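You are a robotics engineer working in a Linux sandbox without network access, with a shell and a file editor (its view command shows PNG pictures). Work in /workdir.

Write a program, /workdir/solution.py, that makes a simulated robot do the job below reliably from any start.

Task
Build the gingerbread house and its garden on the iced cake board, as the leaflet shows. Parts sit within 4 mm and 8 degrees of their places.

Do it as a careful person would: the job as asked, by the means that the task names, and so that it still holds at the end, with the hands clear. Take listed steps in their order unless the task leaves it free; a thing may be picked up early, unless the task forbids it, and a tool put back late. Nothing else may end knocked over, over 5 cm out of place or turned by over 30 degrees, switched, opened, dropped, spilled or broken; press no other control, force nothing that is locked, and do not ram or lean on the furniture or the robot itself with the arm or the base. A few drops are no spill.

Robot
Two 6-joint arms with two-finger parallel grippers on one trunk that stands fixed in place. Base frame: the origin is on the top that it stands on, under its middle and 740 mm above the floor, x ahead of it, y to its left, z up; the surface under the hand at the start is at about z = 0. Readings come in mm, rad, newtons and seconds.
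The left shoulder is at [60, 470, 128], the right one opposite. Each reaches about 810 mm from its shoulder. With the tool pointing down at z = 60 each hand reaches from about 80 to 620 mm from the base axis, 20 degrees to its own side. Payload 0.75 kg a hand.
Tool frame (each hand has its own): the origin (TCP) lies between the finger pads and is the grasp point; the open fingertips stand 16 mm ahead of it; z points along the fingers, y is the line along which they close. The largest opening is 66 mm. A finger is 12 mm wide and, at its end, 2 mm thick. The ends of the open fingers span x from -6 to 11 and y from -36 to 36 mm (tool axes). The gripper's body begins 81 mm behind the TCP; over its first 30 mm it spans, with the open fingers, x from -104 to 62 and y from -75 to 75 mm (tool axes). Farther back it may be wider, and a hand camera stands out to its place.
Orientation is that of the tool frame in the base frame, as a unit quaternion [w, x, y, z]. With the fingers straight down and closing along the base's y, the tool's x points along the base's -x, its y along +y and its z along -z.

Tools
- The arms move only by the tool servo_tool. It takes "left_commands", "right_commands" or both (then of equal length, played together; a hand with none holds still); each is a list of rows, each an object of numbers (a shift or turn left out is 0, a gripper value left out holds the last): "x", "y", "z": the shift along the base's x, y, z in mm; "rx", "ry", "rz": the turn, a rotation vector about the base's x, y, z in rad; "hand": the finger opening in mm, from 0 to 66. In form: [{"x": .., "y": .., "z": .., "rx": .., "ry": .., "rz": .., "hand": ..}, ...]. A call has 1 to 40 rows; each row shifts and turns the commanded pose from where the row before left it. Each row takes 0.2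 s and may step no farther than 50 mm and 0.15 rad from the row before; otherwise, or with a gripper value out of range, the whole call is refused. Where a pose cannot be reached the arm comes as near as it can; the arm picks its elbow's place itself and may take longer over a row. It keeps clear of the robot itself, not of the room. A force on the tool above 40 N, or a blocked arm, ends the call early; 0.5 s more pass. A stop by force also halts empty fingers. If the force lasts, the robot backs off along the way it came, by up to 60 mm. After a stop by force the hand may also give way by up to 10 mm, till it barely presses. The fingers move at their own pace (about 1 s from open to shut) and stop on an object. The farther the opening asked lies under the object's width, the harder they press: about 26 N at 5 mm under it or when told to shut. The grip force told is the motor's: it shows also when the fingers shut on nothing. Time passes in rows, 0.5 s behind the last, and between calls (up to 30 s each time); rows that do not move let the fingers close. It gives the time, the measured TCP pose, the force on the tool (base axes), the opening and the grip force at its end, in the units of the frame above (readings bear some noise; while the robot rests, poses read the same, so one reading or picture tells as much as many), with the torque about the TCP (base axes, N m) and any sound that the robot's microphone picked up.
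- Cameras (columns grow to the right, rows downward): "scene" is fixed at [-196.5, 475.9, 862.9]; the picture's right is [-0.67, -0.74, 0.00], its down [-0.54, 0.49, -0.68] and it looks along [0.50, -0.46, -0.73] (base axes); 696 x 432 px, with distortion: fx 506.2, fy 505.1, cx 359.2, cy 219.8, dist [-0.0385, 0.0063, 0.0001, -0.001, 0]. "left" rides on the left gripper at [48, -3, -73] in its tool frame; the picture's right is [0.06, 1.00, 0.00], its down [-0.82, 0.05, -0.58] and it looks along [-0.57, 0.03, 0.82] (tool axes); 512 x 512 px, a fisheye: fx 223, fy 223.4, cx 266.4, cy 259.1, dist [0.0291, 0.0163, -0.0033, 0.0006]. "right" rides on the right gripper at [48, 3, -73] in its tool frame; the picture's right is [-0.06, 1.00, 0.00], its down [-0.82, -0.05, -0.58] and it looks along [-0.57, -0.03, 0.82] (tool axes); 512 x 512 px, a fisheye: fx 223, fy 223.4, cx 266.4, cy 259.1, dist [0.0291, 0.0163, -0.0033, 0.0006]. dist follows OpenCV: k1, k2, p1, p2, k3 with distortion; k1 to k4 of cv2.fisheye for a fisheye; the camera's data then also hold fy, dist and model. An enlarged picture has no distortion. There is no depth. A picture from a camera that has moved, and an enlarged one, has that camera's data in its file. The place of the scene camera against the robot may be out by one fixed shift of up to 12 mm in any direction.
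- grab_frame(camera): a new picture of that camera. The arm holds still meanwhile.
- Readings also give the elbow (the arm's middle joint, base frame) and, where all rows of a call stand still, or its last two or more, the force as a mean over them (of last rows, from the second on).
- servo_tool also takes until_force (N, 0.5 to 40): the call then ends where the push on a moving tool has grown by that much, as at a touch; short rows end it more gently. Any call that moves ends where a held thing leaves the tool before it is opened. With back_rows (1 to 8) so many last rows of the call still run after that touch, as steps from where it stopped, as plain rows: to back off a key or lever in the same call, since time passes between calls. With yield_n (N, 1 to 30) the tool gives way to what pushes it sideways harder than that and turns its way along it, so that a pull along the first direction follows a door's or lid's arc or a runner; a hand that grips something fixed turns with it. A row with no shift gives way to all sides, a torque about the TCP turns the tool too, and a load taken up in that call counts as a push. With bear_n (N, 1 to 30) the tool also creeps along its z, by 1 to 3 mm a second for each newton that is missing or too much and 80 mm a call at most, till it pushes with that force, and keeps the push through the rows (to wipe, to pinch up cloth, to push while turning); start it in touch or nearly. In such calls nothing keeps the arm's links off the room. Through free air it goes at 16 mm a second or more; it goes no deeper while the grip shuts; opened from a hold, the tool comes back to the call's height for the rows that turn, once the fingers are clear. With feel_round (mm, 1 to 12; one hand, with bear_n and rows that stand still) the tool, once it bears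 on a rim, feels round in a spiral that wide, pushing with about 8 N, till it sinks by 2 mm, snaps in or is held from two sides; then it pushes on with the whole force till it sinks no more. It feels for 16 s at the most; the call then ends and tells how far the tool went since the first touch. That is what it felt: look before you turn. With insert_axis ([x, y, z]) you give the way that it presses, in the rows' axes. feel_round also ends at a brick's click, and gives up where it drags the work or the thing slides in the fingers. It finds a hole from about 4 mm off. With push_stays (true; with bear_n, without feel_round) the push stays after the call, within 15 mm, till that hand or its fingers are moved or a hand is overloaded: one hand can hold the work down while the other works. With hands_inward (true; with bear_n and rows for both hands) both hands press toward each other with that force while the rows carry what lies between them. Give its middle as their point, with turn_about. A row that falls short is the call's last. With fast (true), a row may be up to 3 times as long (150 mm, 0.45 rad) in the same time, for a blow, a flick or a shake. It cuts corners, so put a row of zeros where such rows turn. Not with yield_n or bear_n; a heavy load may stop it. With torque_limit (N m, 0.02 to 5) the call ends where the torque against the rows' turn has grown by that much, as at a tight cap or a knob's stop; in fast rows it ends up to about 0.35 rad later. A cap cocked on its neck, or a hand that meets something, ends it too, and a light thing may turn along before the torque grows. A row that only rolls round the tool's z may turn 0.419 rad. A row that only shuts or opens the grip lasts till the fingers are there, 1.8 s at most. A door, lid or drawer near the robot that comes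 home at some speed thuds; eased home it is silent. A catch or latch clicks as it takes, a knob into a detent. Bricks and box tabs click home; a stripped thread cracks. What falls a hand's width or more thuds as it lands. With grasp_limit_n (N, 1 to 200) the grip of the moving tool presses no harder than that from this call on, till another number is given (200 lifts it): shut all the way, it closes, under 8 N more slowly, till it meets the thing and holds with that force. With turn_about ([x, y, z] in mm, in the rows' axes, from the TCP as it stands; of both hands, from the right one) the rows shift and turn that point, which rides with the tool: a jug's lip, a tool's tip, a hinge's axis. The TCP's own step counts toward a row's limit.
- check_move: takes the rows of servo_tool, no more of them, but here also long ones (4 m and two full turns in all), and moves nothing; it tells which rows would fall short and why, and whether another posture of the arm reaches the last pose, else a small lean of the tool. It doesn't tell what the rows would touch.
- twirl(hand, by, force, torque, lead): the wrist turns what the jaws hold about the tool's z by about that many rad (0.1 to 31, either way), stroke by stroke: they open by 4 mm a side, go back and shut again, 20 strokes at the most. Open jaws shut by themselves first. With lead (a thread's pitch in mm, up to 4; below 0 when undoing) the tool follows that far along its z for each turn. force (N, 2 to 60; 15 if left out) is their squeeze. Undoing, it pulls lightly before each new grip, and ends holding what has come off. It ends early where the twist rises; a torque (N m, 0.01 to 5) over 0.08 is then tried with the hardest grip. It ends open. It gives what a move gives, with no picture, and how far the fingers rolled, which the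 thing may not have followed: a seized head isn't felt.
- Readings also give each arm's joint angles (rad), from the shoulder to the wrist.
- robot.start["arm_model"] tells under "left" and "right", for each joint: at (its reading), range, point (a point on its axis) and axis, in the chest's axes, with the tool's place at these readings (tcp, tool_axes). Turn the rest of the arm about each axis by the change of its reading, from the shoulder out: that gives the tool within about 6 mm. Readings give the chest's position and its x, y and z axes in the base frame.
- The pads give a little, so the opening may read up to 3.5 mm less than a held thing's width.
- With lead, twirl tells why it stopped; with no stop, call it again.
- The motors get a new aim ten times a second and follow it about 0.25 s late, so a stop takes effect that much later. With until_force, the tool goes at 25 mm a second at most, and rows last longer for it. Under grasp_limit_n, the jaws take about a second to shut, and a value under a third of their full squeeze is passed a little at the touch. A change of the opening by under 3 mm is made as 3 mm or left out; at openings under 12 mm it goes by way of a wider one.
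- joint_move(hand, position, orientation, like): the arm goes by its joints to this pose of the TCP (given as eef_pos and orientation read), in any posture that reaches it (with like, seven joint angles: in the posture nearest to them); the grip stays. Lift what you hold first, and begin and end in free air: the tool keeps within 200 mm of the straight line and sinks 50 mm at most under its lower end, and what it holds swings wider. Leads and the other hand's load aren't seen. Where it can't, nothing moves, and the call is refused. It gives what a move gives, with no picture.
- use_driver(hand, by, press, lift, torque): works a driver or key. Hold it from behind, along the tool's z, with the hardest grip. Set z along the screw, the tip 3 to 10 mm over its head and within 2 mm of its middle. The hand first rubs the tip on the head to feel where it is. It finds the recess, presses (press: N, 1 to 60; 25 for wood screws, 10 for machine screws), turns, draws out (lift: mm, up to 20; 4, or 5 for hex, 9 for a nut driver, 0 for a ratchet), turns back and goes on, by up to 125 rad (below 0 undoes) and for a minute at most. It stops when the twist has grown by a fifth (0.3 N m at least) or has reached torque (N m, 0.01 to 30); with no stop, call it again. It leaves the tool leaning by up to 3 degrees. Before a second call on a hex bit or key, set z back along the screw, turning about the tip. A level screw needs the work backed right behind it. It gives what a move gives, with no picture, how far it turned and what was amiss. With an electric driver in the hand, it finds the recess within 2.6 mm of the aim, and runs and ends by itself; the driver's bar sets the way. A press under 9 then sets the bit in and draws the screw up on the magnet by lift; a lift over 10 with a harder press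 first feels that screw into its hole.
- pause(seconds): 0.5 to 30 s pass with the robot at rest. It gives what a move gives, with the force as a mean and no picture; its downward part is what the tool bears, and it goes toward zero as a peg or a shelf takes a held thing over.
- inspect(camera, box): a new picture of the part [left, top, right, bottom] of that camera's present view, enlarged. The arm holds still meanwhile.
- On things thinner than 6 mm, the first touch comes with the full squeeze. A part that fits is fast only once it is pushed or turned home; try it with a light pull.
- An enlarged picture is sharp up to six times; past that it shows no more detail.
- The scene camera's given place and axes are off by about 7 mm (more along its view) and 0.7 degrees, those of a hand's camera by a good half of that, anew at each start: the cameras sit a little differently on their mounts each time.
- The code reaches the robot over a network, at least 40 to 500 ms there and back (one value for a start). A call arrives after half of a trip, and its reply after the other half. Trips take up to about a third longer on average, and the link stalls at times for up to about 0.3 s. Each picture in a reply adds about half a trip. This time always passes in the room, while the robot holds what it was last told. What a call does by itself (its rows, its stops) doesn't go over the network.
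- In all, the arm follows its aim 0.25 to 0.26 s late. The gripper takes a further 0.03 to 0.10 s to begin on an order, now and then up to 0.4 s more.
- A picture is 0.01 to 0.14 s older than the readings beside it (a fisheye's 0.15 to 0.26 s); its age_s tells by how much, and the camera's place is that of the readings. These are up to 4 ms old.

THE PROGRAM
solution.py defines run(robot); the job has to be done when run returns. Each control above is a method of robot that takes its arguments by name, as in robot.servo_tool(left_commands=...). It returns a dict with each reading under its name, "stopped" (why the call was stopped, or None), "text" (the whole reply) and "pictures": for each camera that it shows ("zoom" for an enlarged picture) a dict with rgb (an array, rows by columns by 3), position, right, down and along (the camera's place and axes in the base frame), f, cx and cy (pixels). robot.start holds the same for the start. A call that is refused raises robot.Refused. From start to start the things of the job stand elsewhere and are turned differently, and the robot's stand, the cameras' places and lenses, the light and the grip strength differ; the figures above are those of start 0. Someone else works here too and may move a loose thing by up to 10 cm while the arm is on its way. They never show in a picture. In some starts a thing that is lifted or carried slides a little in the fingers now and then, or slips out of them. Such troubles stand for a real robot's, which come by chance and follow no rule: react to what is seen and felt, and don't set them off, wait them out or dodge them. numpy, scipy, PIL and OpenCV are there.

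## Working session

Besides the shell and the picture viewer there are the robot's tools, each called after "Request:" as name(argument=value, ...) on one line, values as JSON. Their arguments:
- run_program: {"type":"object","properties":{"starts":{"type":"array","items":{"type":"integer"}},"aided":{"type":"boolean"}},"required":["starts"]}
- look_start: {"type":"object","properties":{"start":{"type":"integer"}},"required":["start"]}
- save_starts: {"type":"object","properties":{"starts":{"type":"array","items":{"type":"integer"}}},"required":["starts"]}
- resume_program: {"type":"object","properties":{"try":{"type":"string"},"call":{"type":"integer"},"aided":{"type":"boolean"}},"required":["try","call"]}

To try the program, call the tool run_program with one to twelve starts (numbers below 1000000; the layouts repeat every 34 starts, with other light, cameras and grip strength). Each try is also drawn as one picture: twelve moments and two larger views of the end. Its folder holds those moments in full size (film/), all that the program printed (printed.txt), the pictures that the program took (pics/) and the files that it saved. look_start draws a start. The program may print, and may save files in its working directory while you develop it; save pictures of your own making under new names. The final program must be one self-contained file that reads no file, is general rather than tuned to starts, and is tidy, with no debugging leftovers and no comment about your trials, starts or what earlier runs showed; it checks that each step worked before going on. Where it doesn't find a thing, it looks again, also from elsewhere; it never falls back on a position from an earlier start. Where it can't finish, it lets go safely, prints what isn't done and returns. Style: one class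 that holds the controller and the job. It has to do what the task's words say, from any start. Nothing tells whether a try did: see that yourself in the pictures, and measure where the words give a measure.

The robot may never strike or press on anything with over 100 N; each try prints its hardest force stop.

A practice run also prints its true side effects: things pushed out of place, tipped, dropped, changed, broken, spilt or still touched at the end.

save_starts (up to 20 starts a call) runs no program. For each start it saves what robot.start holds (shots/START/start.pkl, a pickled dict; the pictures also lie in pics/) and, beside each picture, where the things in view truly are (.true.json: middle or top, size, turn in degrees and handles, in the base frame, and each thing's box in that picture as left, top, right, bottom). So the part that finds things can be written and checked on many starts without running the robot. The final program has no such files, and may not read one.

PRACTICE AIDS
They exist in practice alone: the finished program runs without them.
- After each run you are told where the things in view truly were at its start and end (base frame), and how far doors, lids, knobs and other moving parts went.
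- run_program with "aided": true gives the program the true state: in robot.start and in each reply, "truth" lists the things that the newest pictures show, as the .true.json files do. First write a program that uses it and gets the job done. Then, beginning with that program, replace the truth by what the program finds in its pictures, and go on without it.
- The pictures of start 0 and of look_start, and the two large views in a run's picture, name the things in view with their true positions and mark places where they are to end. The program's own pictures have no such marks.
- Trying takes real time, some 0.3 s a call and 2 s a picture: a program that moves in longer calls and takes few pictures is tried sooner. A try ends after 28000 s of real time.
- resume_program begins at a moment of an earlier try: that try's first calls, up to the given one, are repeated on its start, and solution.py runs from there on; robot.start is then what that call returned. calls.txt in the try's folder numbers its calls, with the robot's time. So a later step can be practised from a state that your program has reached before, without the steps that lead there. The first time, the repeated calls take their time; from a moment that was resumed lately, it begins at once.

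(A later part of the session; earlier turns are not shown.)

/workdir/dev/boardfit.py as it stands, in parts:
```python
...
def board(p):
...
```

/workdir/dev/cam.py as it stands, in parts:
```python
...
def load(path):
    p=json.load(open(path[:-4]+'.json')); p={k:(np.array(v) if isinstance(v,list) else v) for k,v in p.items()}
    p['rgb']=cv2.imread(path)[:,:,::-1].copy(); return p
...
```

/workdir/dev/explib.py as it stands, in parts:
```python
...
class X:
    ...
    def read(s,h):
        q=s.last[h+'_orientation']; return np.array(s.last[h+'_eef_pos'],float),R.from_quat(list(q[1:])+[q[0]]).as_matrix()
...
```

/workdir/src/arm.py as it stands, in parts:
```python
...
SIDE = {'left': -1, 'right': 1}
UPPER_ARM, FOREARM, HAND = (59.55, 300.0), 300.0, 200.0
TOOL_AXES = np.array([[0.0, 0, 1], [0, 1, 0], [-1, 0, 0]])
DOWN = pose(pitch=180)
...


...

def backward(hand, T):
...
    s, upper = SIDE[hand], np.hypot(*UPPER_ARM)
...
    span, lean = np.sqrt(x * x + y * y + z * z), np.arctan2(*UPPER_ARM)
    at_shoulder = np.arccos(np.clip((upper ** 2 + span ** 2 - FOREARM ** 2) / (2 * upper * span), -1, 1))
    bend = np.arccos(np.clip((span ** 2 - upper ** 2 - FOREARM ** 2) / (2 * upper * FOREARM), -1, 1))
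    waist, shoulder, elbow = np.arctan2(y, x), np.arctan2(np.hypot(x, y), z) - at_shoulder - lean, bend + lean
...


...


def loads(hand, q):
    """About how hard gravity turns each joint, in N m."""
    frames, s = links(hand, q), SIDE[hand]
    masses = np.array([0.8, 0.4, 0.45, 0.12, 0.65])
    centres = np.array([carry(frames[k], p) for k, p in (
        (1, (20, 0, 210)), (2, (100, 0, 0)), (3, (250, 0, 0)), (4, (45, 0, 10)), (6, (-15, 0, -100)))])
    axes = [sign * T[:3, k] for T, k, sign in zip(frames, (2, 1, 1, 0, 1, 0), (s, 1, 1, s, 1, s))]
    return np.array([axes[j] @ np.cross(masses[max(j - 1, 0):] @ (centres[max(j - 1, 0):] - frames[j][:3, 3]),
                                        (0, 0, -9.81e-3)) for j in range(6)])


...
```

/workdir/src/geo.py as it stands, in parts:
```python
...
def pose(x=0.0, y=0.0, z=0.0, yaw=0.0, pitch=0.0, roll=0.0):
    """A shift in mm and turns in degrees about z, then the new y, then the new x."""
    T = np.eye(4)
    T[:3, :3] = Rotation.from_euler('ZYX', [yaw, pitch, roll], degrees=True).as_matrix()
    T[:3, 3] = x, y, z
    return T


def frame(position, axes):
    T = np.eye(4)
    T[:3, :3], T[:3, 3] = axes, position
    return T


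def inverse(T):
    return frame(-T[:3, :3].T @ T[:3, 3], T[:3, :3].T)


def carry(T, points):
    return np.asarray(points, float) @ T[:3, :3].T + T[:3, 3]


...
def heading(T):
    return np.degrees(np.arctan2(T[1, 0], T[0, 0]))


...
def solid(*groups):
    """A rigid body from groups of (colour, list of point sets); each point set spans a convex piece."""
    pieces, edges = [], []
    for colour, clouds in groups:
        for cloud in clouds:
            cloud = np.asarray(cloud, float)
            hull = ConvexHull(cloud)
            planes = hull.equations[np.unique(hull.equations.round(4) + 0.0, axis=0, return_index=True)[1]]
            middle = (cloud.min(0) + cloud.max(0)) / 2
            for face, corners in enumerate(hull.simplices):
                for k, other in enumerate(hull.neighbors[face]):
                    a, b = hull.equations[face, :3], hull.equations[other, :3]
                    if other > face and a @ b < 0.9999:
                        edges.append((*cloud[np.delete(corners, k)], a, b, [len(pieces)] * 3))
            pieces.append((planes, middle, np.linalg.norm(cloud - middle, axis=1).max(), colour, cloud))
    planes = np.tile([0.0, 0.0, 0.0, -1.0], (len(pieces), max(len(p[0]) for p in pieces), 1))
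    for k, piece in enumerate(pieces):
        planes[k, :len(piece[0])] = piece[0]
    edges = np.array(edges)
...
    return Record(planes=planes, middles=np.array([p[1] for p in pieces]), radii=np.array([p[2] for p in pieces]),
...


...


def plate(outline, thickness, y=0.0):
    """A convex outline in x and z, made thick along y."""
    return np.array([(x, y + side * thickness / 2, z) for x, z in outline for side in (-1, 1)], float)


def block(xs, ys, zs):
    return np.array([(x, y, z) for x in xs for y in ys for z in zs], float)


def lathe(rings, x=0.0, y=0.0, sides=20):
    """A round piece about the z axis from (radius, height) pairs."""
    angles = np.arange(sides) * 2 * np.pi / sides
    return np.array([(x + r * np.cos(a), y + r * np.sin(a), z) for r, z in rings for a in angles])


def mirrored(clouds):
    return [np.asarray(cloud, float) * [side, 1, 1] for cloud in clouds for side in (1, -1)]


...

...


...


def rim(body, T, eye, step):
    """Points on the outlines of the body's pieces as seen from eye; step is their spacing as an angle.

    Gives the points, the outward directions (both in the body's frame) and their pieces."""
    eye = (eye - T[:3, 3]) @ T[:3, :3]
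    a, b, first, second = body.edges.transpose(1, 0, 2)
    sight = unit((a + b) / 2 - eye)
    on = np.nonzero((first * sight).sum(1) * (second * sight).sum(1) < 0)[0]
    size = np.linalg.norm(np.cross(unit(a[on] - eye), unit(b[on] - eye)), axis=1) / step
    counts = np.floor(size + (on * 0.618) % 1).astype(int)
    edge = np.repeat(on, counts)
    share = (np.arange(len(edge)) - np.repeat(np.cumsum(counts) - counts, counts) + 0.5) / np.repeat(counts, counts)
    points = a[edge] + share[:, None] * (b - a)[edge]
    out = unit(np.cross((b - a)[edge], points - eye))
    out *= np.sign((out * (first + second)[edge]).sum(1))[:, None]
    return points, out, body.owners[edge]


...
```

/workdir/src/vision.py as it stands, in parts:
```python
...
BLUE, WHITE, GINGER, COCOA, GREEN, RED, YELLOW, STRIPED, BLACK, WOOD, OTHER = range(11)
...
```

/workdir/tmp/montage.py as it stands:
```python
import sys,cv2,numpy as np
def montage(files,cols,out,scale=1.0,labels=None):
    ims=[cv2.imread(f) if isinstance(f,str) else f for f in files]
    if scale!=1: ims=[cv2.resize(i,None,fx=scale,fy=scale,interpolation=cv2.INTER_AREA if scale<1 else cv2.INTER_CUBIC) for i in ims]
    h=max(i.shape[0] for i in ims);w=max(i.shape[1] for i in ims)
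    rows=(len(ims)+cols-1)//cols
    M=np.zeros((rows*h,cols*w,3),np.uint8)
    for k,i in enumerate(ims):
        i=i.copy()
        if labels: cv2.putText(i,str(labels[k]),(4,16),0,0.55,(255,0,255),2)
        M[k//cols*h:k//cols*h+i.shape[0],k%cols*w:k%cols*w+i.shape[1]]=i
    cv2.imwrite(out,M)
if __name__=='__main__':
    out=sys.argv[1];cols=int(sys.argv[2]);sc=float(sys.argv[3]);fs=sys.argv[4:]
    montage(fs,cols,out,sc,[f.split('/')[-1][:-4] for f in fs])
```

View /workdir/tmp/a.png

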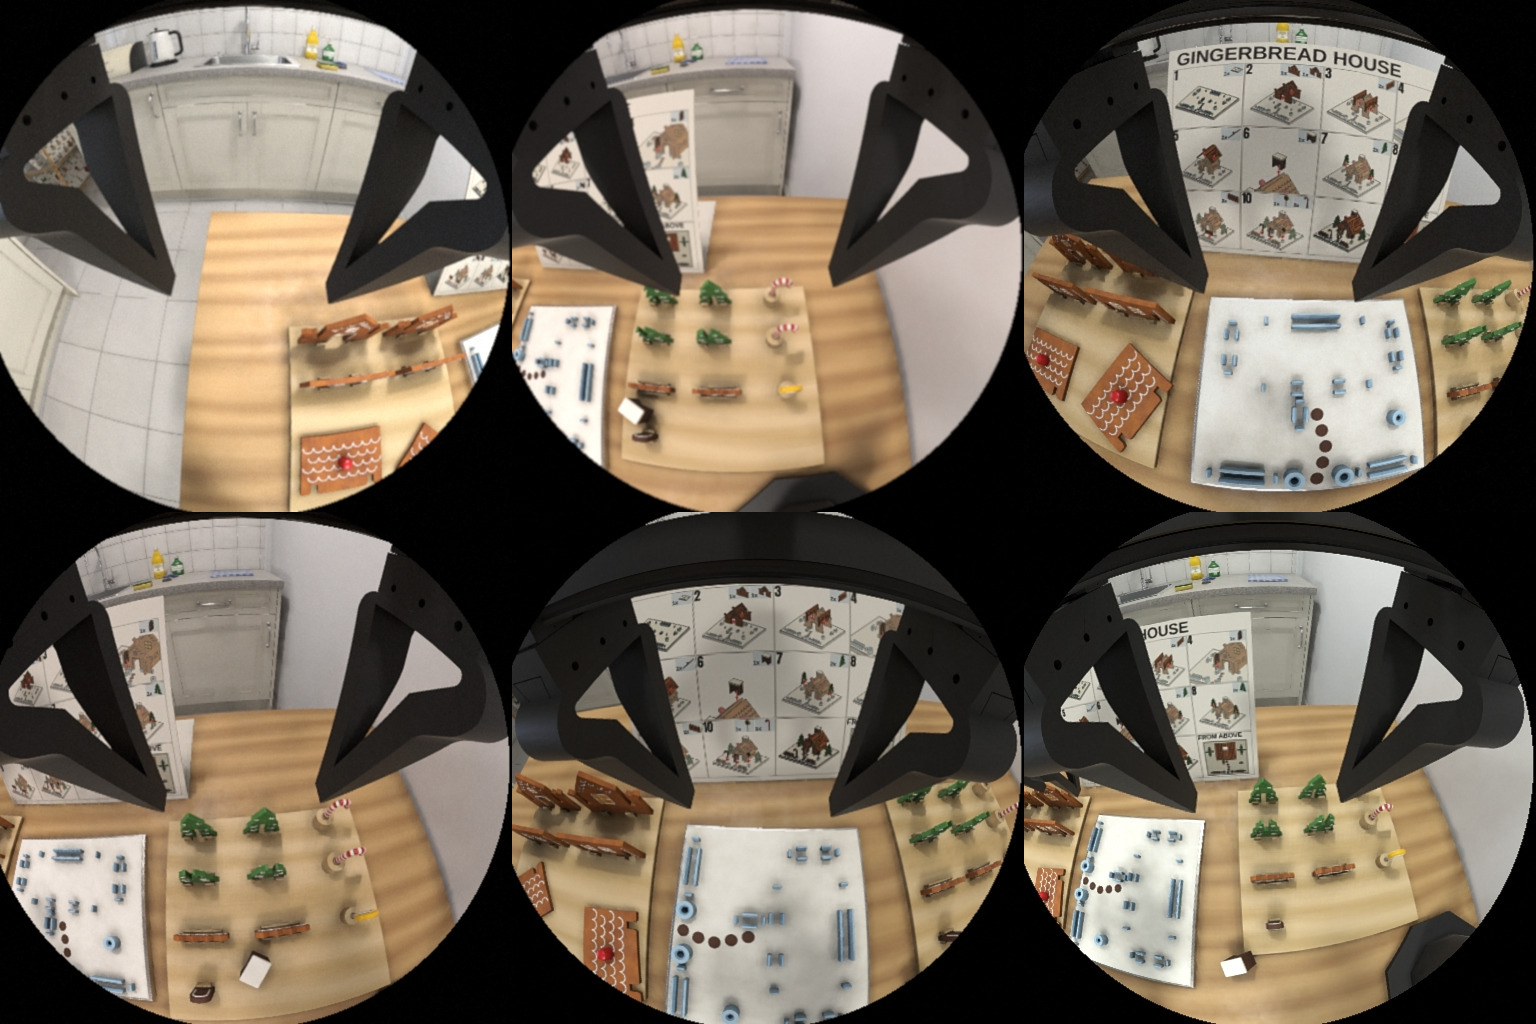

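```bash
cd /workdir
python3 - <<'E'
import re
s=open('src/geo.py').read()
old=s[s.index("    edges = np.array(edges)\n"):s.index("def plate(")]
new='''    edges = np.array(edges)
    dots = [np.linspace(a, b, int(min(np.linalg.norm(b - a) / 4, 40)) + 2) for a, b in edges[:, :2]]
    clouds = [p[4] for p in pieces]
    lows, highs = np.array([c.min(0) for c in clouds]), np.array([c.max(0) for c in clouds])
    return Record(planes=planes, middles=np.array([p[1] for p in pieces]), radii=np.array([p[2] for p in pieces]),
                  colours=np.array([p[3] for p in pieces]), clouds=clouds, corners=np.vstack(clouds),
                  edges=edges[:, :4], owners=edges[:, 4, 0].astype(int), lows=lows, highs=highs,
                  dots=np.unique(np.vstack(dots).round(1), axis=0), middle=(lows.min(0) + highs.max(0)) / 2,
                  half=(highs.max(0) - lows.min(0)) / 2)


def placed(body, T):
    return Record(body=body, T=T)


'''
s=s.replace(old,new)
s=s.replace('''def rim(body''','''def distances(body, points, limit):
    """About how far points in the body's frame lie outside of it, up to limit; below zero within it."""
    result = np.full(len(points), float(limit))
    near = np.nonzero((np.abs(points - body.middle) < body.half + limit).all(1))[0]
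    boxes = np.maximum(body.lows - points[near, None], points[near, None] - body.highs).max(-1)
    point, piece = np.nonzero(boxes < limit)
    heights = np.einsum('npk,nk->np', body.planes[piece, :, :3], points[near[point]]) + body.planes[piece, :, 3]
    np.minimum.at(result, near[point], np.maximum(heights.max(1), boxes[point, piece]))
    return result


def clearance(group, others, limit=12.0, floor=0.0):
    """The least distance between two groups of things, up to limit; the search ends below floor."""
    for a in group:
        back = inverse(a.T)
        for b in others:
            T = back @ b.T
            apart, spans = carry(T, b.body.middle) - a.body.middle, np.abs(T[:3, :3])
            if (np.abs(apart) < a.body.half + spans @ b.body.half + limit).all() and \\
                    (np.abs(apart @ T[:3, :3]) < b.body.half + a.body.half @ spans + limit).all():
                limit = distances(a.body, carry(T, b.body.dots), limit).min()
                if limit >= floor:
                    limit = distances(b.body, carry(inverse(T), a.body.dots), limit).min()
                if limit < floor:
                    return limit
    return limit


def rim(body''')
open('src/geo.py','w').write(s)

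s=open('src/arm.py').read()
old=s[s.index("def backward("):s.index("def loads(")]
new='''def backward(hand, T):
    """The joint angles, elbow up, that give the tool's poses T; beyond its reach the arm is stretched out."""
    s, upper = SIDE[hand], np.hypot(*UPPER_ARM)
    x, y, z = np.moveaxis(T[..., :3, 3] - HAND * T[..., :3, 2] - [60, -470 * s, 128], -1, 0)
    span, lean = np.sqrt(x * x + y * y + z * z), np.arctan2(*UPPER_ARM)
    at_shoulder = np.arccos(np.clip((upper ** 2 + span ** 2 - FOREARM ** 2) / (2 * upper * span), -1, 1))
    bend = np.arccos(np.clip((span ** 2 - upper ** 2 - FOREARM ** 2) / (2 * upper * FOREARM), -1, 1))
    waist, shoulder, elbow = np.arctan2(y, x), np.arctan2(np.hypot(x, y), z) - at_shoulder - lean, bend + lean
    forearm = Rotation.from_euler('ZY', np.stack([waist, shoulder + elbow - np.pi / 2], -1).reshape(-1, 2))
    M = forearm.inv().as_matrix().reshape(T.shape[:-2] + (3, 3)) @ T[..., :3, :3] @ TOOL_AXES.T
    return np.stack([s * waist, shoulder, elbow, s * np.arctan2(M[..., 1, 0], -M[..., 2, 0]),
                     np.arccos(np.clip(M[..., 0, 0], -1, 1)), s * np.arctan2(M[..., 0, 1], M[..., 0, 2])], -1)


def leeway(q):
    """How many degrees postures keep from the joints' limits, and from swinging the elbow out beyond the table."""
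    waist, shoulder = q[..., 0], q[..., 1]
    room = 90 + (300 * np.sin(shoulder) - 25) * np.sin(waist) - 40 * np.abs(np.cos(waist))
    degrees = np.degrees(q)
    return np.minimum(np.minimum(degrees - JOINT_LOW, JOINT_HIGH - degrees).min(-1), room / 4)


'''
s=s.replace(old,new).replace("DOWN = pose(pitch=180)\n","DOWN = pose(pitch=180)\nJOINT_LOW, JOINT_HIGH = np.array([[-30, -50, 30, -150, 12, -170], [110, 66, 150, 150, 121, 170]])\n")
open('src/arm.py','w').write(s)
E
cat > src/kit.py <<'E'
from vision import *
from arm import *

# ---------------------------------------------------------------- the gripper

PINCH = np.array([3.2, 0.0, 10.0])
FINGERS = [solid((BLACK, [np.r_[block((-1.8, 8.2), (-0.1, 1.6), [15]), block((-18.3, 17), (4.5, 21.6), [-30])] * flip]),
                 (OTHER, [np.r_[block((-18, 17), (5, 21), [-29]), block((-30, 31), (3, 27), (-41, -54)),
                                block((-21, 21), (4, 26), [-75])] * flip])) for flip in ([1, 1, 1], [1, -1, 1])]
PALM = solid((OTHER, [block((-24, 24), (-75, 75), (-75, -102)), block((24, 60), (-13, 13), (-72, -100)),
                      block((-104, -30), (-26, 26), (-91, -140)), block((-38, 38), (-38, 38), (-102, -240))]))
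FOREARM_BODY = solid((OTHER, [block((-40, 300), (-42, 42), (-38, 38))]))
ROOM = placed(solid((OTHER, [block((-200, 700), (-700, 700), (-40, 0)), lathe([(62, 0), (62, 45), (35, 700)], sides=8),
                             plate([(470, 0), (700, 0), (700, 420)], 800, -50)])), np.eye(4))

# ---------------------------------------------------------------- the kit, in mm
# A biscuit's frame lies in the middle of its foot, with x along it and z up. A roof's frame lies under it.

THICK, ICING, TRAY = 6.65, 14.0, 10.0


def biscuits(*outlines):
    return [plate(outline, THICK) for outline in outlines]


def oblong(left, right, low, high):
    return [(left, low), (right, low), (right, high), (left, high)]


def gable_body(doorway):
    sides = biscuits(oblong(36, 44, 0, 30.2), [(44, 0), (58, 0), (58, 50), (50.9, 57.1), (44, 64)],
                     [(50.9, 57.1), (58.7, 63.5), (64.3, 57.7), (58, 50)])
    sides += biscuits(oblong(13, 36, 0, doorway)) if doorway else []
    middle = biscuits([(-36, doorway), (36, doorway), (36, 72), (0, 108), (-36, 72)])
    return solid((GINGER, mirrored(sides) + middle))


def notched(half, height, notch, depth, flare):
    """A slab with two notches in its foot, where it crosses the gables."""
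    inner, outer = 40 - notch, 40 + notch
    ends = biscuits([(outer + flare[0], 0), (half, 0), (half, depth), (outer, depth), (outer, flare[1])])
    middle = [(side * x, z) for x, z in ((inner - flare[0], 0), (inner, flare[1]), (inner, depth)) for side in (1, -1)]
    return mirrored(ends) + biscuits(middle, oblong(-half, half, depth, height))


def tree_body(split):
    sides = biscuits([(4.2, 0), (26.7, 0), (14.6, 24.2), (4.2, 24.2)],
                     [(4.2, 24.2), (21.6, 24.2), (9.5, 47.2), (4.2, 47.2)])
    if split:
        sides += biscuits([(4.2, 47.2), (15.6, 47.2), (6.9, 61.6), (4.2, 61.6)])
        return solid((GREEN, mirrored(sides) + biscuits(oblong(-4.2, 4.2, 0, 31.6))))
    top = biscuits(oblong(-4.2, 4.2, 32.7, 47.2), [(-15.6, 47.2), (15.6, 47.2), (0, 73)])
    return solid((GREEN, mirrored(sides) + top))


def cane_body():
    bend = [(11.1 * (1 - np.cos(np.radians(a))), 55.9 + 11.1 * np.sin(np.radians(a)), a) for a in range(0, 181, 30)]
    rings = [carry(pose(x, 0, z, pitch=a), lathe([(3.9, 0)], sides=12))
             for x, z, a in [(0, 0, 0)] + bend + [(22.2, 52.3, 0)]]
    return solid((STRIPED, [np.r_[a, b] for a, b in zip(rings, rings[1:])]))


def board_body():
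    def rail(x, y, yaw, offset, length):
        profile = [(0, 0), (4.25, 0), (4.25, 11.35), (3.75, 11.7), (1.5, 11.7), (0, 9.5)]
        return carry(pose(x, y, ICING, yaw) @ pose(offset), plate(profile, length))

    def rails(x, y, yaw, length):
        return [rail(x, y, yaw + side, 4.23, length) for side in (90, -90)]

    def stops(x, y, yaw, offset):
        return [rail(x, y, yaw + side, offset, 8.8) for side in (0, 180)]

    blue = rails(0, 85, 0, 61) + stops(0, 85, 0, 59.2) + stops(0, 5, 0, 59.2)
    blue += rails(-21, -25, 90, 16.7) + stops(-21, -25, 90, 13.1) + [lathe([(9, ICING), (9, ICING + 16.1)], 92, -40)]
    blue += mirrored(rails(24, 5, 0, 13) + rails(80, -98, 0, 46.9) + stops(80, -98, 0, 33.2)
                     + rails(102, 34.5, 90, 11.5) + rails(102, 65.5, 90, 11.5) + stops(102, 50, 90, 28.1)
                     + [lathe([(10.5, ICING), (10.5, ICING + 16.2)], 26, -98)])
    path = [lathe([(7.15, ICING - 1), (7.15, ICING + 0.5)], x, -26 - 19 * k)
            for k, x in enumerate((-0.85, 4.35, 8.9, 5.7, -0.2))]
    return solid((BLUE, blue), (COCOA, path), (WHITE, [block((-138, 138), (-118, 118), (0, 10.5)),
                                                       block((-134, 134), (-114, 114), (1, ICING))]))


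def across(points, yaws, width, cost=0.0, pitch=0.0):
    """Lines along which the fingers may close: through points, along the y axis turned by each yaw."""
    return [(pose(*point, yaw) @ pose(roll=pitch), width, cost) for point in points for yaw in yaws]


def faces(body, step, to_biscuit=np.eye(4)):
    """Lines through a biscuit's faces, a little within its rim."""
    grid = block(np.arange(-9, 10) * step, [0], np.arange(1, 110, step))
    ring = carry(pose(roll=90), lathe([(1, 0)], sides=12))
    covered = [(distances(body, carry(to_biscuit, (grid[:, None] + radius * ring).reshape(-1, 3)), 1) < 0)
               .reshape(len(grid), -1).mean(1) for radius in (2.0, 5.5, 16.0)]
    return [(to_biscuit @ pose(*point), 7.0, 4 * (1 - share))
            for point, core, share, wide in zip(grid, *covered) if core == 1 and share > 0.55 and wide < 1]


def kind(body, lines, rests, holder=0, twin=True):
    """A sort of part: its body, where it can be pinched, how it can lie, and its holder's half length on a tray."""
    size = np.prod(body.highs - body.lows, axis=1)
    rests = [pose(z=-carry(T, body.corners)[:, 2].min()) @ T for T in rests]
    return Record(body=body, lines=lines, rests=rests, holder=holder, grasps=None, centre=size @ body.middles / size.sum(),
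                  twins=[pose(), pose(yaw=180)] if twin else [pose()])


def make_kinds():
    flat = [pose(), pose(roll=90)]
    roof_frame = pose(0, -41.7, THICK / 2, roll=-90)
    window, doorway, pointed, split = gable_body(0), gable_body(47.8), tree_body(False), tree_body(True)
    wall = solid((GINGER, notched(57.8, 59.5, 4.23, 30.5, (2, 1.5))))
    slab = (GINGER, [carry(roof_frame, piece) for piece in notched(57.6, 83.4, 4.83, 13.9, (1.9, 3.7))])
    roof = solid(slab, (RED, [lathe([(8.6, THICK), (8.6, 16.4), (6.55, 22.8)], sides=14)]))
    fence = solid((GINGER, biscuits(*[[(x, 0), (x + 16, 0), (x + 16, 25.5), (x + 8, 33.4), (x, 25.5)]
                                      for x in (-32, -16, 0, 16)])))
    arch = [(11.85 * np.cos(a), 31.2 + 12.15 * np.sin(a)) for a in np.linspace(0, np.pi, 9)]
    door = solid((COCOA, biscuits([(-11.85, 0), (11.85, 0)] + arch)))
    disc = lathe([(12.55, -3.4), (13.9, -2), (13.9, 2), (12.55, 3.4)], sides=24)
    lollipop = solid((YELLOW, [carry(pose(z=53.2, roll=90), disc)]), (WHITE, [lathe([(2.5, 0), (2.5, 40)], sides=10)]))
    chimney = solid((COCOA, mirrored([plate([(0, 13.2), (13.1, 0), (15.7, 0), (15.7, 34), (0, 34)], 21.6)])),
                    (WHITE, [block((-16.35, 16.35), (-11.35, 11.35), (34, 36.9))]))
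    prongs = across([(51, 0, 38), (-51, 0, 38)], [90], 14, 3)
    boughs = across([(0, 0, 25)], [90], 43, 3) + across([(0, 0, 48)], [90], 31, 4)
    round_about = range(0, 180, 30)
    return {
        'window gable': kind(window, faces(window, 7) + prongs, flat, 33),
        'doorway gable': kind(doorway, faces(doorway, 7) + across([(35.5, 0, 24), (-35.5, 0, 24)], [90], 45, 3), flat, 33),
        'wall': kind(wall, faces(wall, 6.5) + across([(0, 0, 30)], [0], 60, 3, 90), flat, 33),
        'door': kind(door, faces(door, 5) + across([(0, 0, 15), (0, 0, 28)], [90], 24, 2), flat, 9),
        'roof': kind(roof, across([(0, 0, 15)], round_about, 17.4) + [
            (T, width, cost + 3) for T, width, cost in faces(solid(slab), 12.5, roof_frame @ pose(z=6))],
            [pose(), pose(roll=158), pose(roll=202)], twin=False),
        'chimney': kind(chimney, across([(0, 0, 24)], [0], 22) + across([(0, 0, 24)], [90], 32, 0.5)
                        + across([(9, 0, 16), (-9, 0, 16)], [0], 22, 1), flat + [pose(pitch=90), pose(roll=180)]),
        'split-top tree': kind(split, faces(split, 4.5) + boughs, flat, 22),
        'pointed tree': kind(pointed, faces(pointed, 4.5) + boughs, flat, 22),
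        'fence': kind(fence, faces(fence, 4) + across([(8, 0, 17), (-8, 0, 17)], [0], 34, 3, 90), flat, 25),
        'lollipop': kind(lollipop, across([(0, 0, 53), (0, 0, 58)], [0], 7) + across([(0, 0, 53)], [90], 28, 2)
                         + across([(0, 0, 28)], round_about, 5, 2), [pose(), pose(roll=89)], 10),
        'cane': kind(cane_body(), across([(3.3, 0, 63.7), (11.1, 0, 67), (0, 0, 55)], [0], 8)
                     + across([(0, 0, 30), (0, 0, 45)], round_about, 8, 1.5), flat + [pose(roll=-90)], 11, twin=False)}


# The leaflet's steps: the part, its place on the board, and the height over that place at which it first touches.
LEAFLET = ([('window gable', pose(0, 85, ICING), 11.7), ('doorway gable', pose(0, 5, ICING), 11.7)]
           + [('wall', pose(x, 45, ICING, 90), 72.0) for x in (40, -40)]
           + [('door', pose(-21, -25, ICING, 90), 11.7)]
           + [('roof', pose(31.1 * s, 45, ICING + 77.1, 90 * s, roll=45), 14.0) for s in (1, -1)]
           + [('chimney', pose(0, 67, ICING + 104.7), 8.0)]
           + [('split-top tree', pose(x, 50, ICING, 90), 11.7) for x in (102, -102)]
           + [('pointed tree', pose(x, 50, ICING), 61.8) for x in (102, -102)]
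           + [('fence', pose(x, -98, ICING), 11.7) for x in (80, -80)]
           + [('lollipop', pose(92, -40, ICING), 16.2)]
           + [('cane', pose(26 * s, -98, ICING, 90 - 90 * s), 16.2) for s in (1, -1)])
E
python3 - <<'E'
import sys,time; sys.path[:0]=['/workdir/src']
t=time.time()
from kit import *
K=make_kinds(); B=board_body(); print(time.time()-t,len(B.dots),len(PALM.dots),len(ROOM.body.dots))
for k,v in K.items(): print(k,len(v.lines),len(v.body.dots),v.centre.round(1))
things=[placed(B,np.eye(4))]
for n,T,e in LEAFLET:
    t=time.time(); p=placed(K[n].body,T); print(n,[round(clearance([placed(p.body,pose(z=z)@T)],things,floor=-5),2) for z in (0.0,1,e/2,e-1,e+1,e+3)],round(time.time()-t,3)); things.append(p)
E
```

```text
0.48828601837158203 2812 800 1390
window gable 76 437 [-0.   0.  48.5]
doorway gable 80 543 [ 0.   0.  51.8]
wall 91 364 [-0.   0.  30.9]
door 24 87 [ 0.   0.  21.7]
roof 34 440 [0.  0.9 4.1]
chimney 4 186 [ 0.   0.  18.6]
split-top tree 56 270 [-0.   0.  25.7]
pointed tree 56 251 [-0.   0.  33.7]
fence 79 166 [ 0.   0.  16.7]
lollipop 9 240 [ 0.   0.  48.1]
cane 15 318 [ 6.1  0.  46.1]
window gable [np.float64(0.0), np.float64(0.88), np.float64(0.88), np.float64(1.2), np.float64(2.38), np.float64(3.0)] 0.004
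doorway gable [np.float64(0.0), np.float64(0.87), np.float64(0.87), np.float64(1.2), np.float64(2.37), np.float64(3.0)] 0.004
wall [np.float64(0.0), np.float64(0.67), np.float64(0.67), np.float64(0.88), np.float64(2.26), np.float64(2.88)] 0.003
wall [np.float64(0.0), np.float64(0.67), np.float64(0.67), np.float64(0.88), np.float64(2.26), np.float64(2.88)] 0.003
door [np.float64(0.0), np.float64(0.87), np.float64(0.87), np.float64(1.2), np.float64(2.37), np.float64(3.0)] 0.002
roof [np.float64(0.14), np.float64(0.85), np.float64(1.47), np.float64(1.47), np.float64(1.8), np.float64(2.47)] 0.002
roof [np.float64(0.14), np.float64(0.85), np.float64(1.47), np.float64(1.47), np.float64(1.8), np.float64(2.47)] 0.002
chimney [np.float64(0.12), np.float64(0.83), np.float64(2.94), np.float64(5.06), np.float64(6.46), np.float64(7.87)] 0.002
split-top tree [np.float64(0.0), np.float64(0.87), np.float64(0.87), np.float64(1.2), np.float64(2.37), np.float64(3.0)] 0.003
split-top tree [np.float64(0.0), np.float64(0.87), np.float64(0.87), np.float64(1.2), np.float64(2.37), np.float64(3.0)] 0.003
pointed tree [np.float64(0.0), np.float64(0.87), np.float64(0.87), np.float64(0.9), np.float64(1.2), np.float64(3.2)] 0.003
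pointed tree [np.float64(0.0), np.float64(0.87), np.float64(0.87), np.float64(0.9), np.float64(1.2), np.float64(3.2)] 0.003
fence [np.float64(0.0), np.float64(0.88), np.float64(0.88), np.float64(1.2), np.float64(2.38), np.float64(3.0)] 0.003
fence [np.float64(0.0), np.float64(0.88), np.float64(0.88), np.float64(1.2), np.float64(2.38), np.float64(3.0)] 0.003
lollipop [np.float64(-6.42), np.float64(-6.42), np.float64(-6.42), np.float64(-0.9), np.float64(1.1), np.float64(3.1)] 0.003
cane [np.float64(-6.52), np.float64(-6.52), np.float64(-6.52), np.float64(-1.0), np.float64(1.0), np.float64(3.0)] 0.003
cane [np.float64(-6.52), np.float64(-6.52), np.float64(-6.52), np.float64(-1.0), np.float64(1.0), np.float64(3.0)] 0.003
```

```bash
cd /workdir && sed -i "s/'roof': kind(roof, across(\[(0, 0, 15)\], round_about, 17.4) + \[/'roof': kind(roof, across([(0, 0, 14)], round_about, 17.4) + across([(0, 0, 16.5)], round_about, 17.4, 1) + [/" src/kit.py && cat > src/plan.py <<'E'
from kit import *

# ---------------------------------------------------------------- choosing grasps

OTHER_HAND = {'left': 'right', 'right': 'left'}
STAND_OFF, SPARE_OPENING = 40.0, 14.0


def hand_at(T, width):
    """The gripper's bodies at the tool pose T."""
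    return [placed(body, T @ frame((0, y, 0), np.eye(3))) for body, y in zip(FINGERS + [PALM], (width / 2, -width / 2, 0))]


def opening(width):
    return min(width + SPARE_OPENING, 66.0)


def raised(T, height):
    return frame((0, 0, height), np.eye(3)) @ T


def backed(T, length):
    return T @ frame((0, 0, -length), np.eye(3))


def grasps(sort):
    """All tool poses, in the frame of a sort of part, at which the fingers can close on it, with their costs."""
    if sort.grasps is None:
        turns = np.array([pose(pitch=a) @ pose(yaw=b) @ pose(*-PINCH) for a in range(0, 360, 15) for b in (0, 180)])
        T = np.array([line[0] @ turns for line in sort.lines]).reshape(-1, 4, 4)
        width, cost = (np.repeat([line[k] for line in sort.lines], len(turns)) for k in (1, 2))
        steps = np.arange(0, 40, 2.0)
        behind = (T[:, None] @ np.c_[PINCH - steps[:, None] * [0, 0, 1], np.ones(len(steps))][..., None])[..., :3, 0]
        depth = ((distances(sort.body, behind.reshape(-1, 3), 1) < 0).reshape(len(T), -1) * steps).max(1)
        cost = cost + (depth - 14).clip(0) / 8 + (8 - depth).clip(0) / 4
        sort.grasps = [Record(T=T[k], width=width[k], cost=cost[k], fits=None) for k in np.nonzero(depth <= 22)[0]]
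    return sort.grasps


def fits(sort, grasp):
    """Whether the hand gets round the part, and shuts on it, without meeting it anywhere else."""
    if grasp.fits is None:
        part = [placed(sort.body, np.eye(4))]
        stages = [(0, grasp.width + 2)] + [(back, opening(grasp.width)) for back in (0, 15)]
        grasp.fits = all(clearance(hand_at(backed(grasp.T, back), width), part, 1, 0.7) >= 0.7 for back, width in stages)
    return grasp.fits


def strain(sort, part, tools, postures):
    """The cost of holding a part with the tool poses: by their tilt, the part's leverage and the joints' limits."""
    lever = (tools @ np.r_[PINCH, 1] - part @ np.r_[sort.centre, 1])[..., :2]
    room = np.min([leeway(q) for q in postures], axis=0)
    tilt = np.degrees(np.arccos(np.clip(-tools[..., 2, 2], -1, 1)))
    cost = (tilt / 40) ** 2 + np.hypot(1, np.linalg.norm(lever, axis=-1) / 10) - 1 + ((8 - room).clip(0) / 5) ** 2
    return np.where(room > 1, cost, np.inf)


def station(sort, part, rise, things, joints, choices, cost=0.0):
    """A pose at which a part is taken or left, straight up or down over rise, with each hand's costs there."""
    tools = part @ np.array([grasp.T for grasp in choices])
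    ways = (tools, raised(tools, rise), backed(tools, STAND_OFF))
    costs = {hand: cost + strain(sort, part, tools, [joints(hand, T) for T in ways]) for hand in SIDE}
    return Record(sort=sort, part=part, rise=rise, things=things, choices=choices, costs=costs, crowding={})


def crowding(place, k):
    """The cost of how near the hand comes to other things at a station with its k-th grasp."""
    if k not in place.crowding:
        grasp, room = place.choices[k], 8.0
        T = place.part @ grasp.T
        stages = [(backed(T, back), opening(grasp.width)) for back in (0, 15, STAND_OFF)]
        stages += [(raised(T, height), grasp.width) for height in np.linspace(0, place.rise, 4)[1:]]
        for T, width in stages:
            room = clearance(hand_at(T, width), place.things, room, 1.5) if room >= 1.5 else room
        place.crowding[k] = (8 - room) ** 2 / 12 if room >= 1.5 and fits(place.sort, grasp) else np.inf
    return place.crowding[k]


def cheapest(chains, count):
    """The best grasps that serve all stations of one of the chains, as (cost, hand, grasp, last station)."""
    options = [(cost + chain[0].choices[k].cost, hand, k, n) for n, chain in enumerate(chains) for hand in SIDE
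               for k, cost in enumerate(sum(place.costs[hand] for place in chain)) if np.isfinite(cost)]
    best = []
    for cost, hand, k, n in sorted(options):
        if len(best) == count and cost >= best[-1][0]:
            break
        for place in chains[n]:
            cost += crowding(place, k) if np.isfinite(cost) else 0
        if np.isfinite(cost):
            best = sorted(best + [(cost, hand, chains[n][0].choices[k], chains[n][-1])], key=lambda item: item[0])[:count]
    return best


def varied(options, count):
    """Of options that are sorted by cost, the best ones that differ in hand, place or direction."""
    kept = []
    for option in options:
        if len(kept) < count and all(option[1] != old[1] or np.abs(
                (option[2].T - old[2].T)[:3] / [0.4, 0.4, 0.4, 12]).max() > 1 for old in kept):
            kept.append(option)
    return kept


MID_AIR = np.array([pose(270, 0, 275, yaw, roll=roll) @ pose(pitch=pitch) for yaw in range(0, 360, 20)
                    for roll in (0, 45, 90, -45, -90) for pitch in range(0, 360, 20)])


def meeting(sort, giver, given, taken, things, joints):
    """The cost and the part's pose for a hand-over from the giver's grasp to the other hand's."""
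    part = [placed(sort.body, np.eye(4))]
    if given.T[:3, 2] @ taken.T[:3, 2] > 0.4 or not fits(sort, taken):
        return np.inf, None
    room = 10.0
    for back in (0, 15):
        for a, b in ((given, taken), (taken, given)):
            room = clearance(hand_at(backed(a.T, back), opening(a.width)), hand_at(b.T, b.width), room, 4)
            if room < 4:
                return np.inf, None
    poses = MID_AIR @ frame(-(given.T[:3, 3] + taken.T[:3, 3]) / 2, np.eye(3))
    poses = poses[SIDE[giver] * (poses @ (given.T[:, 2] - taken.T[:, 2]))[:, 1] > 0.9]
    pairs = ((giver, given), (OTHER_HAND[giver], taken))
    costs = sum(strain(sort, poses, poses @ grasp.T, [joints(hand, backed(poses @ grasp.T, back)) for back in (0, 60)])
                for hand, grasp in pairs) / 2 if len(poses) else np.array([])
    for k in np.argsort(costs)[:4]:
        bodies = [body for _, grasp in pairs for body in hand_at(poses[k] @ grasp.T, opening(grasp.width))]
        if np.isfinite(costs[k]) and clearance(bodies + [placed(part[0].body, poses[k])], things, 20, 20) >= 20:
            return 3 + costs[k] + (10 - room) ** 2 / 16, poses[k]
    return np.inf, None


def plan_route(sort, source, goals, things, joints, held=None):
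    """The cheapest way of a part from its source, or from the (hand, grasp) that holds it, to one of the goals.

    Sources and goals are (pose, rise, cost). Gives the legs, each with the hand, its grasp and the part's pose at its
    end, which is a hand-over in mid-air on all but the last leg; an empty list where there is no way."""
    def stations(places, choices):
        return [station(sort, T, rise, things, joints, choices, cost) for T, rise, cost in places]

    def leg(hand, grasp, end):
        return Record(hand=hand, grasp=grasp, end=end)

    ends = stations(goals, grasps(sort))
    if held:
        starts = [(0.0, *held)]
        own = stations(goals, [held[1]])
        for place in own:
            place.costs[OTHER_HAND[held[0]]] += np.inf
        direct = cheapest([[place] for place in own], 1)
    else:
        start = stations([source], grasps(sort))
        direct = cheapest([start + [place] for place in ends], 1)
    best, route = next(((cost, [leg(hand, grasp, place.part)]) for cost, hand, grasp, place in direct), (np.inf, []))
    if best < (12 if held else 7):
        return route
    starts = starts if held else [option[:3] for option in varied(cheapest([start], 200), 30)]
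    tails = [(cost, hand, grasp, [leg(hand, grasp, place.part)])
             for cost, hand, grasp, place in varied(cheapest([[place] for place in ends], 300), 40)]

    def joined(heads, tails, bound):
        """For each head the cheapest hand-over to a tail, where that costs less than bound."""
        for cost, hand, grasp in heads:
            least, legs = bound, None
            for rest, taker, taken, later in tails:
                if taker != hand and cost + rest + 3 < least:
                    more, where = meeting(sort, hand, grasp, taken, things, joints)
                    if cost + more + rest < least:
                        least, legs = cost + more + rest, [leg(hand, grasp, where)] + later
            if legs:
                yield least, hand, grasp, legs

    for hand_overs in (1, 2):
        for head in starts:
            for best, _, _, route in joined([head], tails, best):
                pass
        if route:
            break
        middles = sorted(((grasp.cost, hand, grasp) for grasp in grasps(sort) for hand in SIDE), key=lambda item: item[0])
        tails = sorted(joined(varied(middles, 120), tails[:12], np.inf), key=lambda item: item[0])
    return route
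E
cat > dev/plantest.py <<'E'
from dv import *
from plan import *
K=make_kinds(); B=board_body()
NAMES={'gingerbread wall':'wall','gingerbread roof':'roof','split-top tree biscuit':'split-top tree','pointed tree biscuit':'pointed tree','gingerbread fence':'fence','candy cane':'cane','chocolate door biscuit':'door'}
def truth_of(s):
    out={}
    for c in ('scene','left','right'):
        f=f'/workdir/shots/{s}/pics/000_{c}.true.json'
        if not os.path.exists(f): continue
        d=json.load(open(f))
        for t in (d if isinstance(d,list) else d['things']): out[(t['name'],tuple(t['centre']))]=t
    return list(out.values())
def layout(s,rng):
    parts=[]; fixed=[ROOM]; board=None
    for t in truth_of(s):
        n=NAMES.get(t['name'],t['name']); T=pose(*t['centre'][:2],10 if n!='roof' else max(0,t['centre'][2]-12),t['yaw'])
        if 'board' in n: board=placed(B,pose(*t['centre'][:2],0,t['yaw'])); continue
        if n not in K: continue
        if n=='cane': T=T@pose(-11); cy=T[1,3]
        parts.append(Record(name=n,body=K[n].body,T=T))
    parts.append(Record(name='lollipop',body=K['lollipop'].body,T=pose(285,cy-8,10,-90)))
    parts.append(Record(name='chimney',body=K['chimney'].body,T=pose(rng.uniform(140,220),cy+rng.uniform(40,130),10,rng.uniform(0,180))))
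    for p in parts:
        h=K[p.name].holder
        if h: fixed.append(placed(solid((OTHER,[block((-h,h),(-9,9) if h not in(10,11) else (-h,h),(-10,12.5 if h not in (10,11) else 17))])),p.T))
    return board,parts,fixed
def tilt(T): return np.degrees(np.arccos(-T[2,2]))
if __name__=='__main__':
  for s in map(int,sys.argv[1:]):
    rng=np.random.default_rng(s); board,parts,fixed=layout(s,rng); off={h:np.radians(rng.normal(size=6)*1.5) for h in SIDE}
    joints=lambda h,T:backward(h,T)-off[h]; out=[]; t0=time.time(); done=[]
    for n,G,e in LEAFLET:
        c=[p for p in parts if p.name==n and not any(p is d for d in done)]
        if not c: out.append(n[:4]+':?'); continue
        p=c[0]; things=fixed+[board]+[q for q in parts if q is not p]
        goals=[(raised(board.T@G@tw,d),e+4-d,d/4) for tw in K[n].twins for d in ((0,4,8) if n=='pointed tree' else (0,))]
        t=time.time(); r=plan_route(K[n],(p.T,22,0),goals,things,joints)
        out.append(n[:4]+':'+(''.join(l.hand[0] for l in r)+'%d/%d'%(tilt(p.T@r[0].grasp.T),tilt(r[-1].end@r[-1].grasp.T)) if r else 'NONE')+('(%ds)'%(time.time()-t) if time.time()-t>4 else ''))
        p.T=board.T@G; done.append(p)
    print(s,board.T[:2,3],round(heading(board.T)),' '.join(out),'%.0fs'%(time.time()-t0))
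E
cd dev && timeout 550 python3 plantest.py 0 1 2 3 4 5
```

```text
0 [264. -55.] -174 wind:r59/59(4s) door:l15/15 wall:l29/30(6s) wall:l29/30(7s) door:r15/15 roof:l15/32 roof:r45/21 chim:r30/30 spli:r0/0 spli:r0/0 poin:r0/0 poin:r0/0 fenc:r0/0 fenc:r15/15 loll:r0/0 cane:r0/0 cane:r0/0 29s
1 [324.   8.] -86 wind:l15/15 door:l0/0 wall:l29/30(5s) wall:l0/0 door:r15/15 roof:l59/27 roof:l15/30 chim:r15/15 spli:r0/0 spli:rl29/45(6s) poin:r0/0 poin:rl29/45(10s) fenc:r0/0 fenc:r0/0 loll:r15/15 cane:r0/0 cane:r0/0 28s
2 [263.  14.] 86 wind:l0/0 door:l0/0 wall:l0/0 wall:l0/0 door:r15/15 roof:l15/58 roof:l45/0 chim:r29/30 spli:rl29/45(6s) spli:r0/0 poin:r15/15(8s) poin:r0/0 fenc:r15/15 fenc:r0/0 loll:r15/15 cane:r15/15 cane:r0/0 22s
3 [302.   8.] -86 wind:l15/15 door:l0/0 wall:l29/30(6s) wall:l0/0 door:r15/15 roof:l59/27 roof:l15/30 chim:r29/30 spli:r0/0 spli:r45/45 poin:r0/0 poin:rl29/45(10s) fenc:r0/0 fenc:r0/0 loll:r0/0 cane:r0/0 cane:r0/0 23s
4 [319.  -1.] -89 wind:l15/15 door:l0/0 wall:l29/29(6s) wall:l0/0 door:r15/15 roof:l59/27 roof:l0/45 chim:r15/15 spli:r0/0 spli:rl29/45(6s) poin:r0/0 poin:rl29/45(10s) fenc:r0/0 fenc:r0/0 loll:r15/15 cane:r0/0 cane:r0/0 29s
5 [310.  10.] -90 wind:l15/15 door:l0/0 wall:l29/29(6s) wall:l0/0 door:r15/15 roof:l59/15 roof:l15/30 chim:r15/15 spli:r0/0 spli:rl29/45(6s) poin:r0/0 poin:rl29/45(10s) fenc:r0/0 fenc:r0/0 loll:r15/15 cane:r0/0 cane:r0/0 29s
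```

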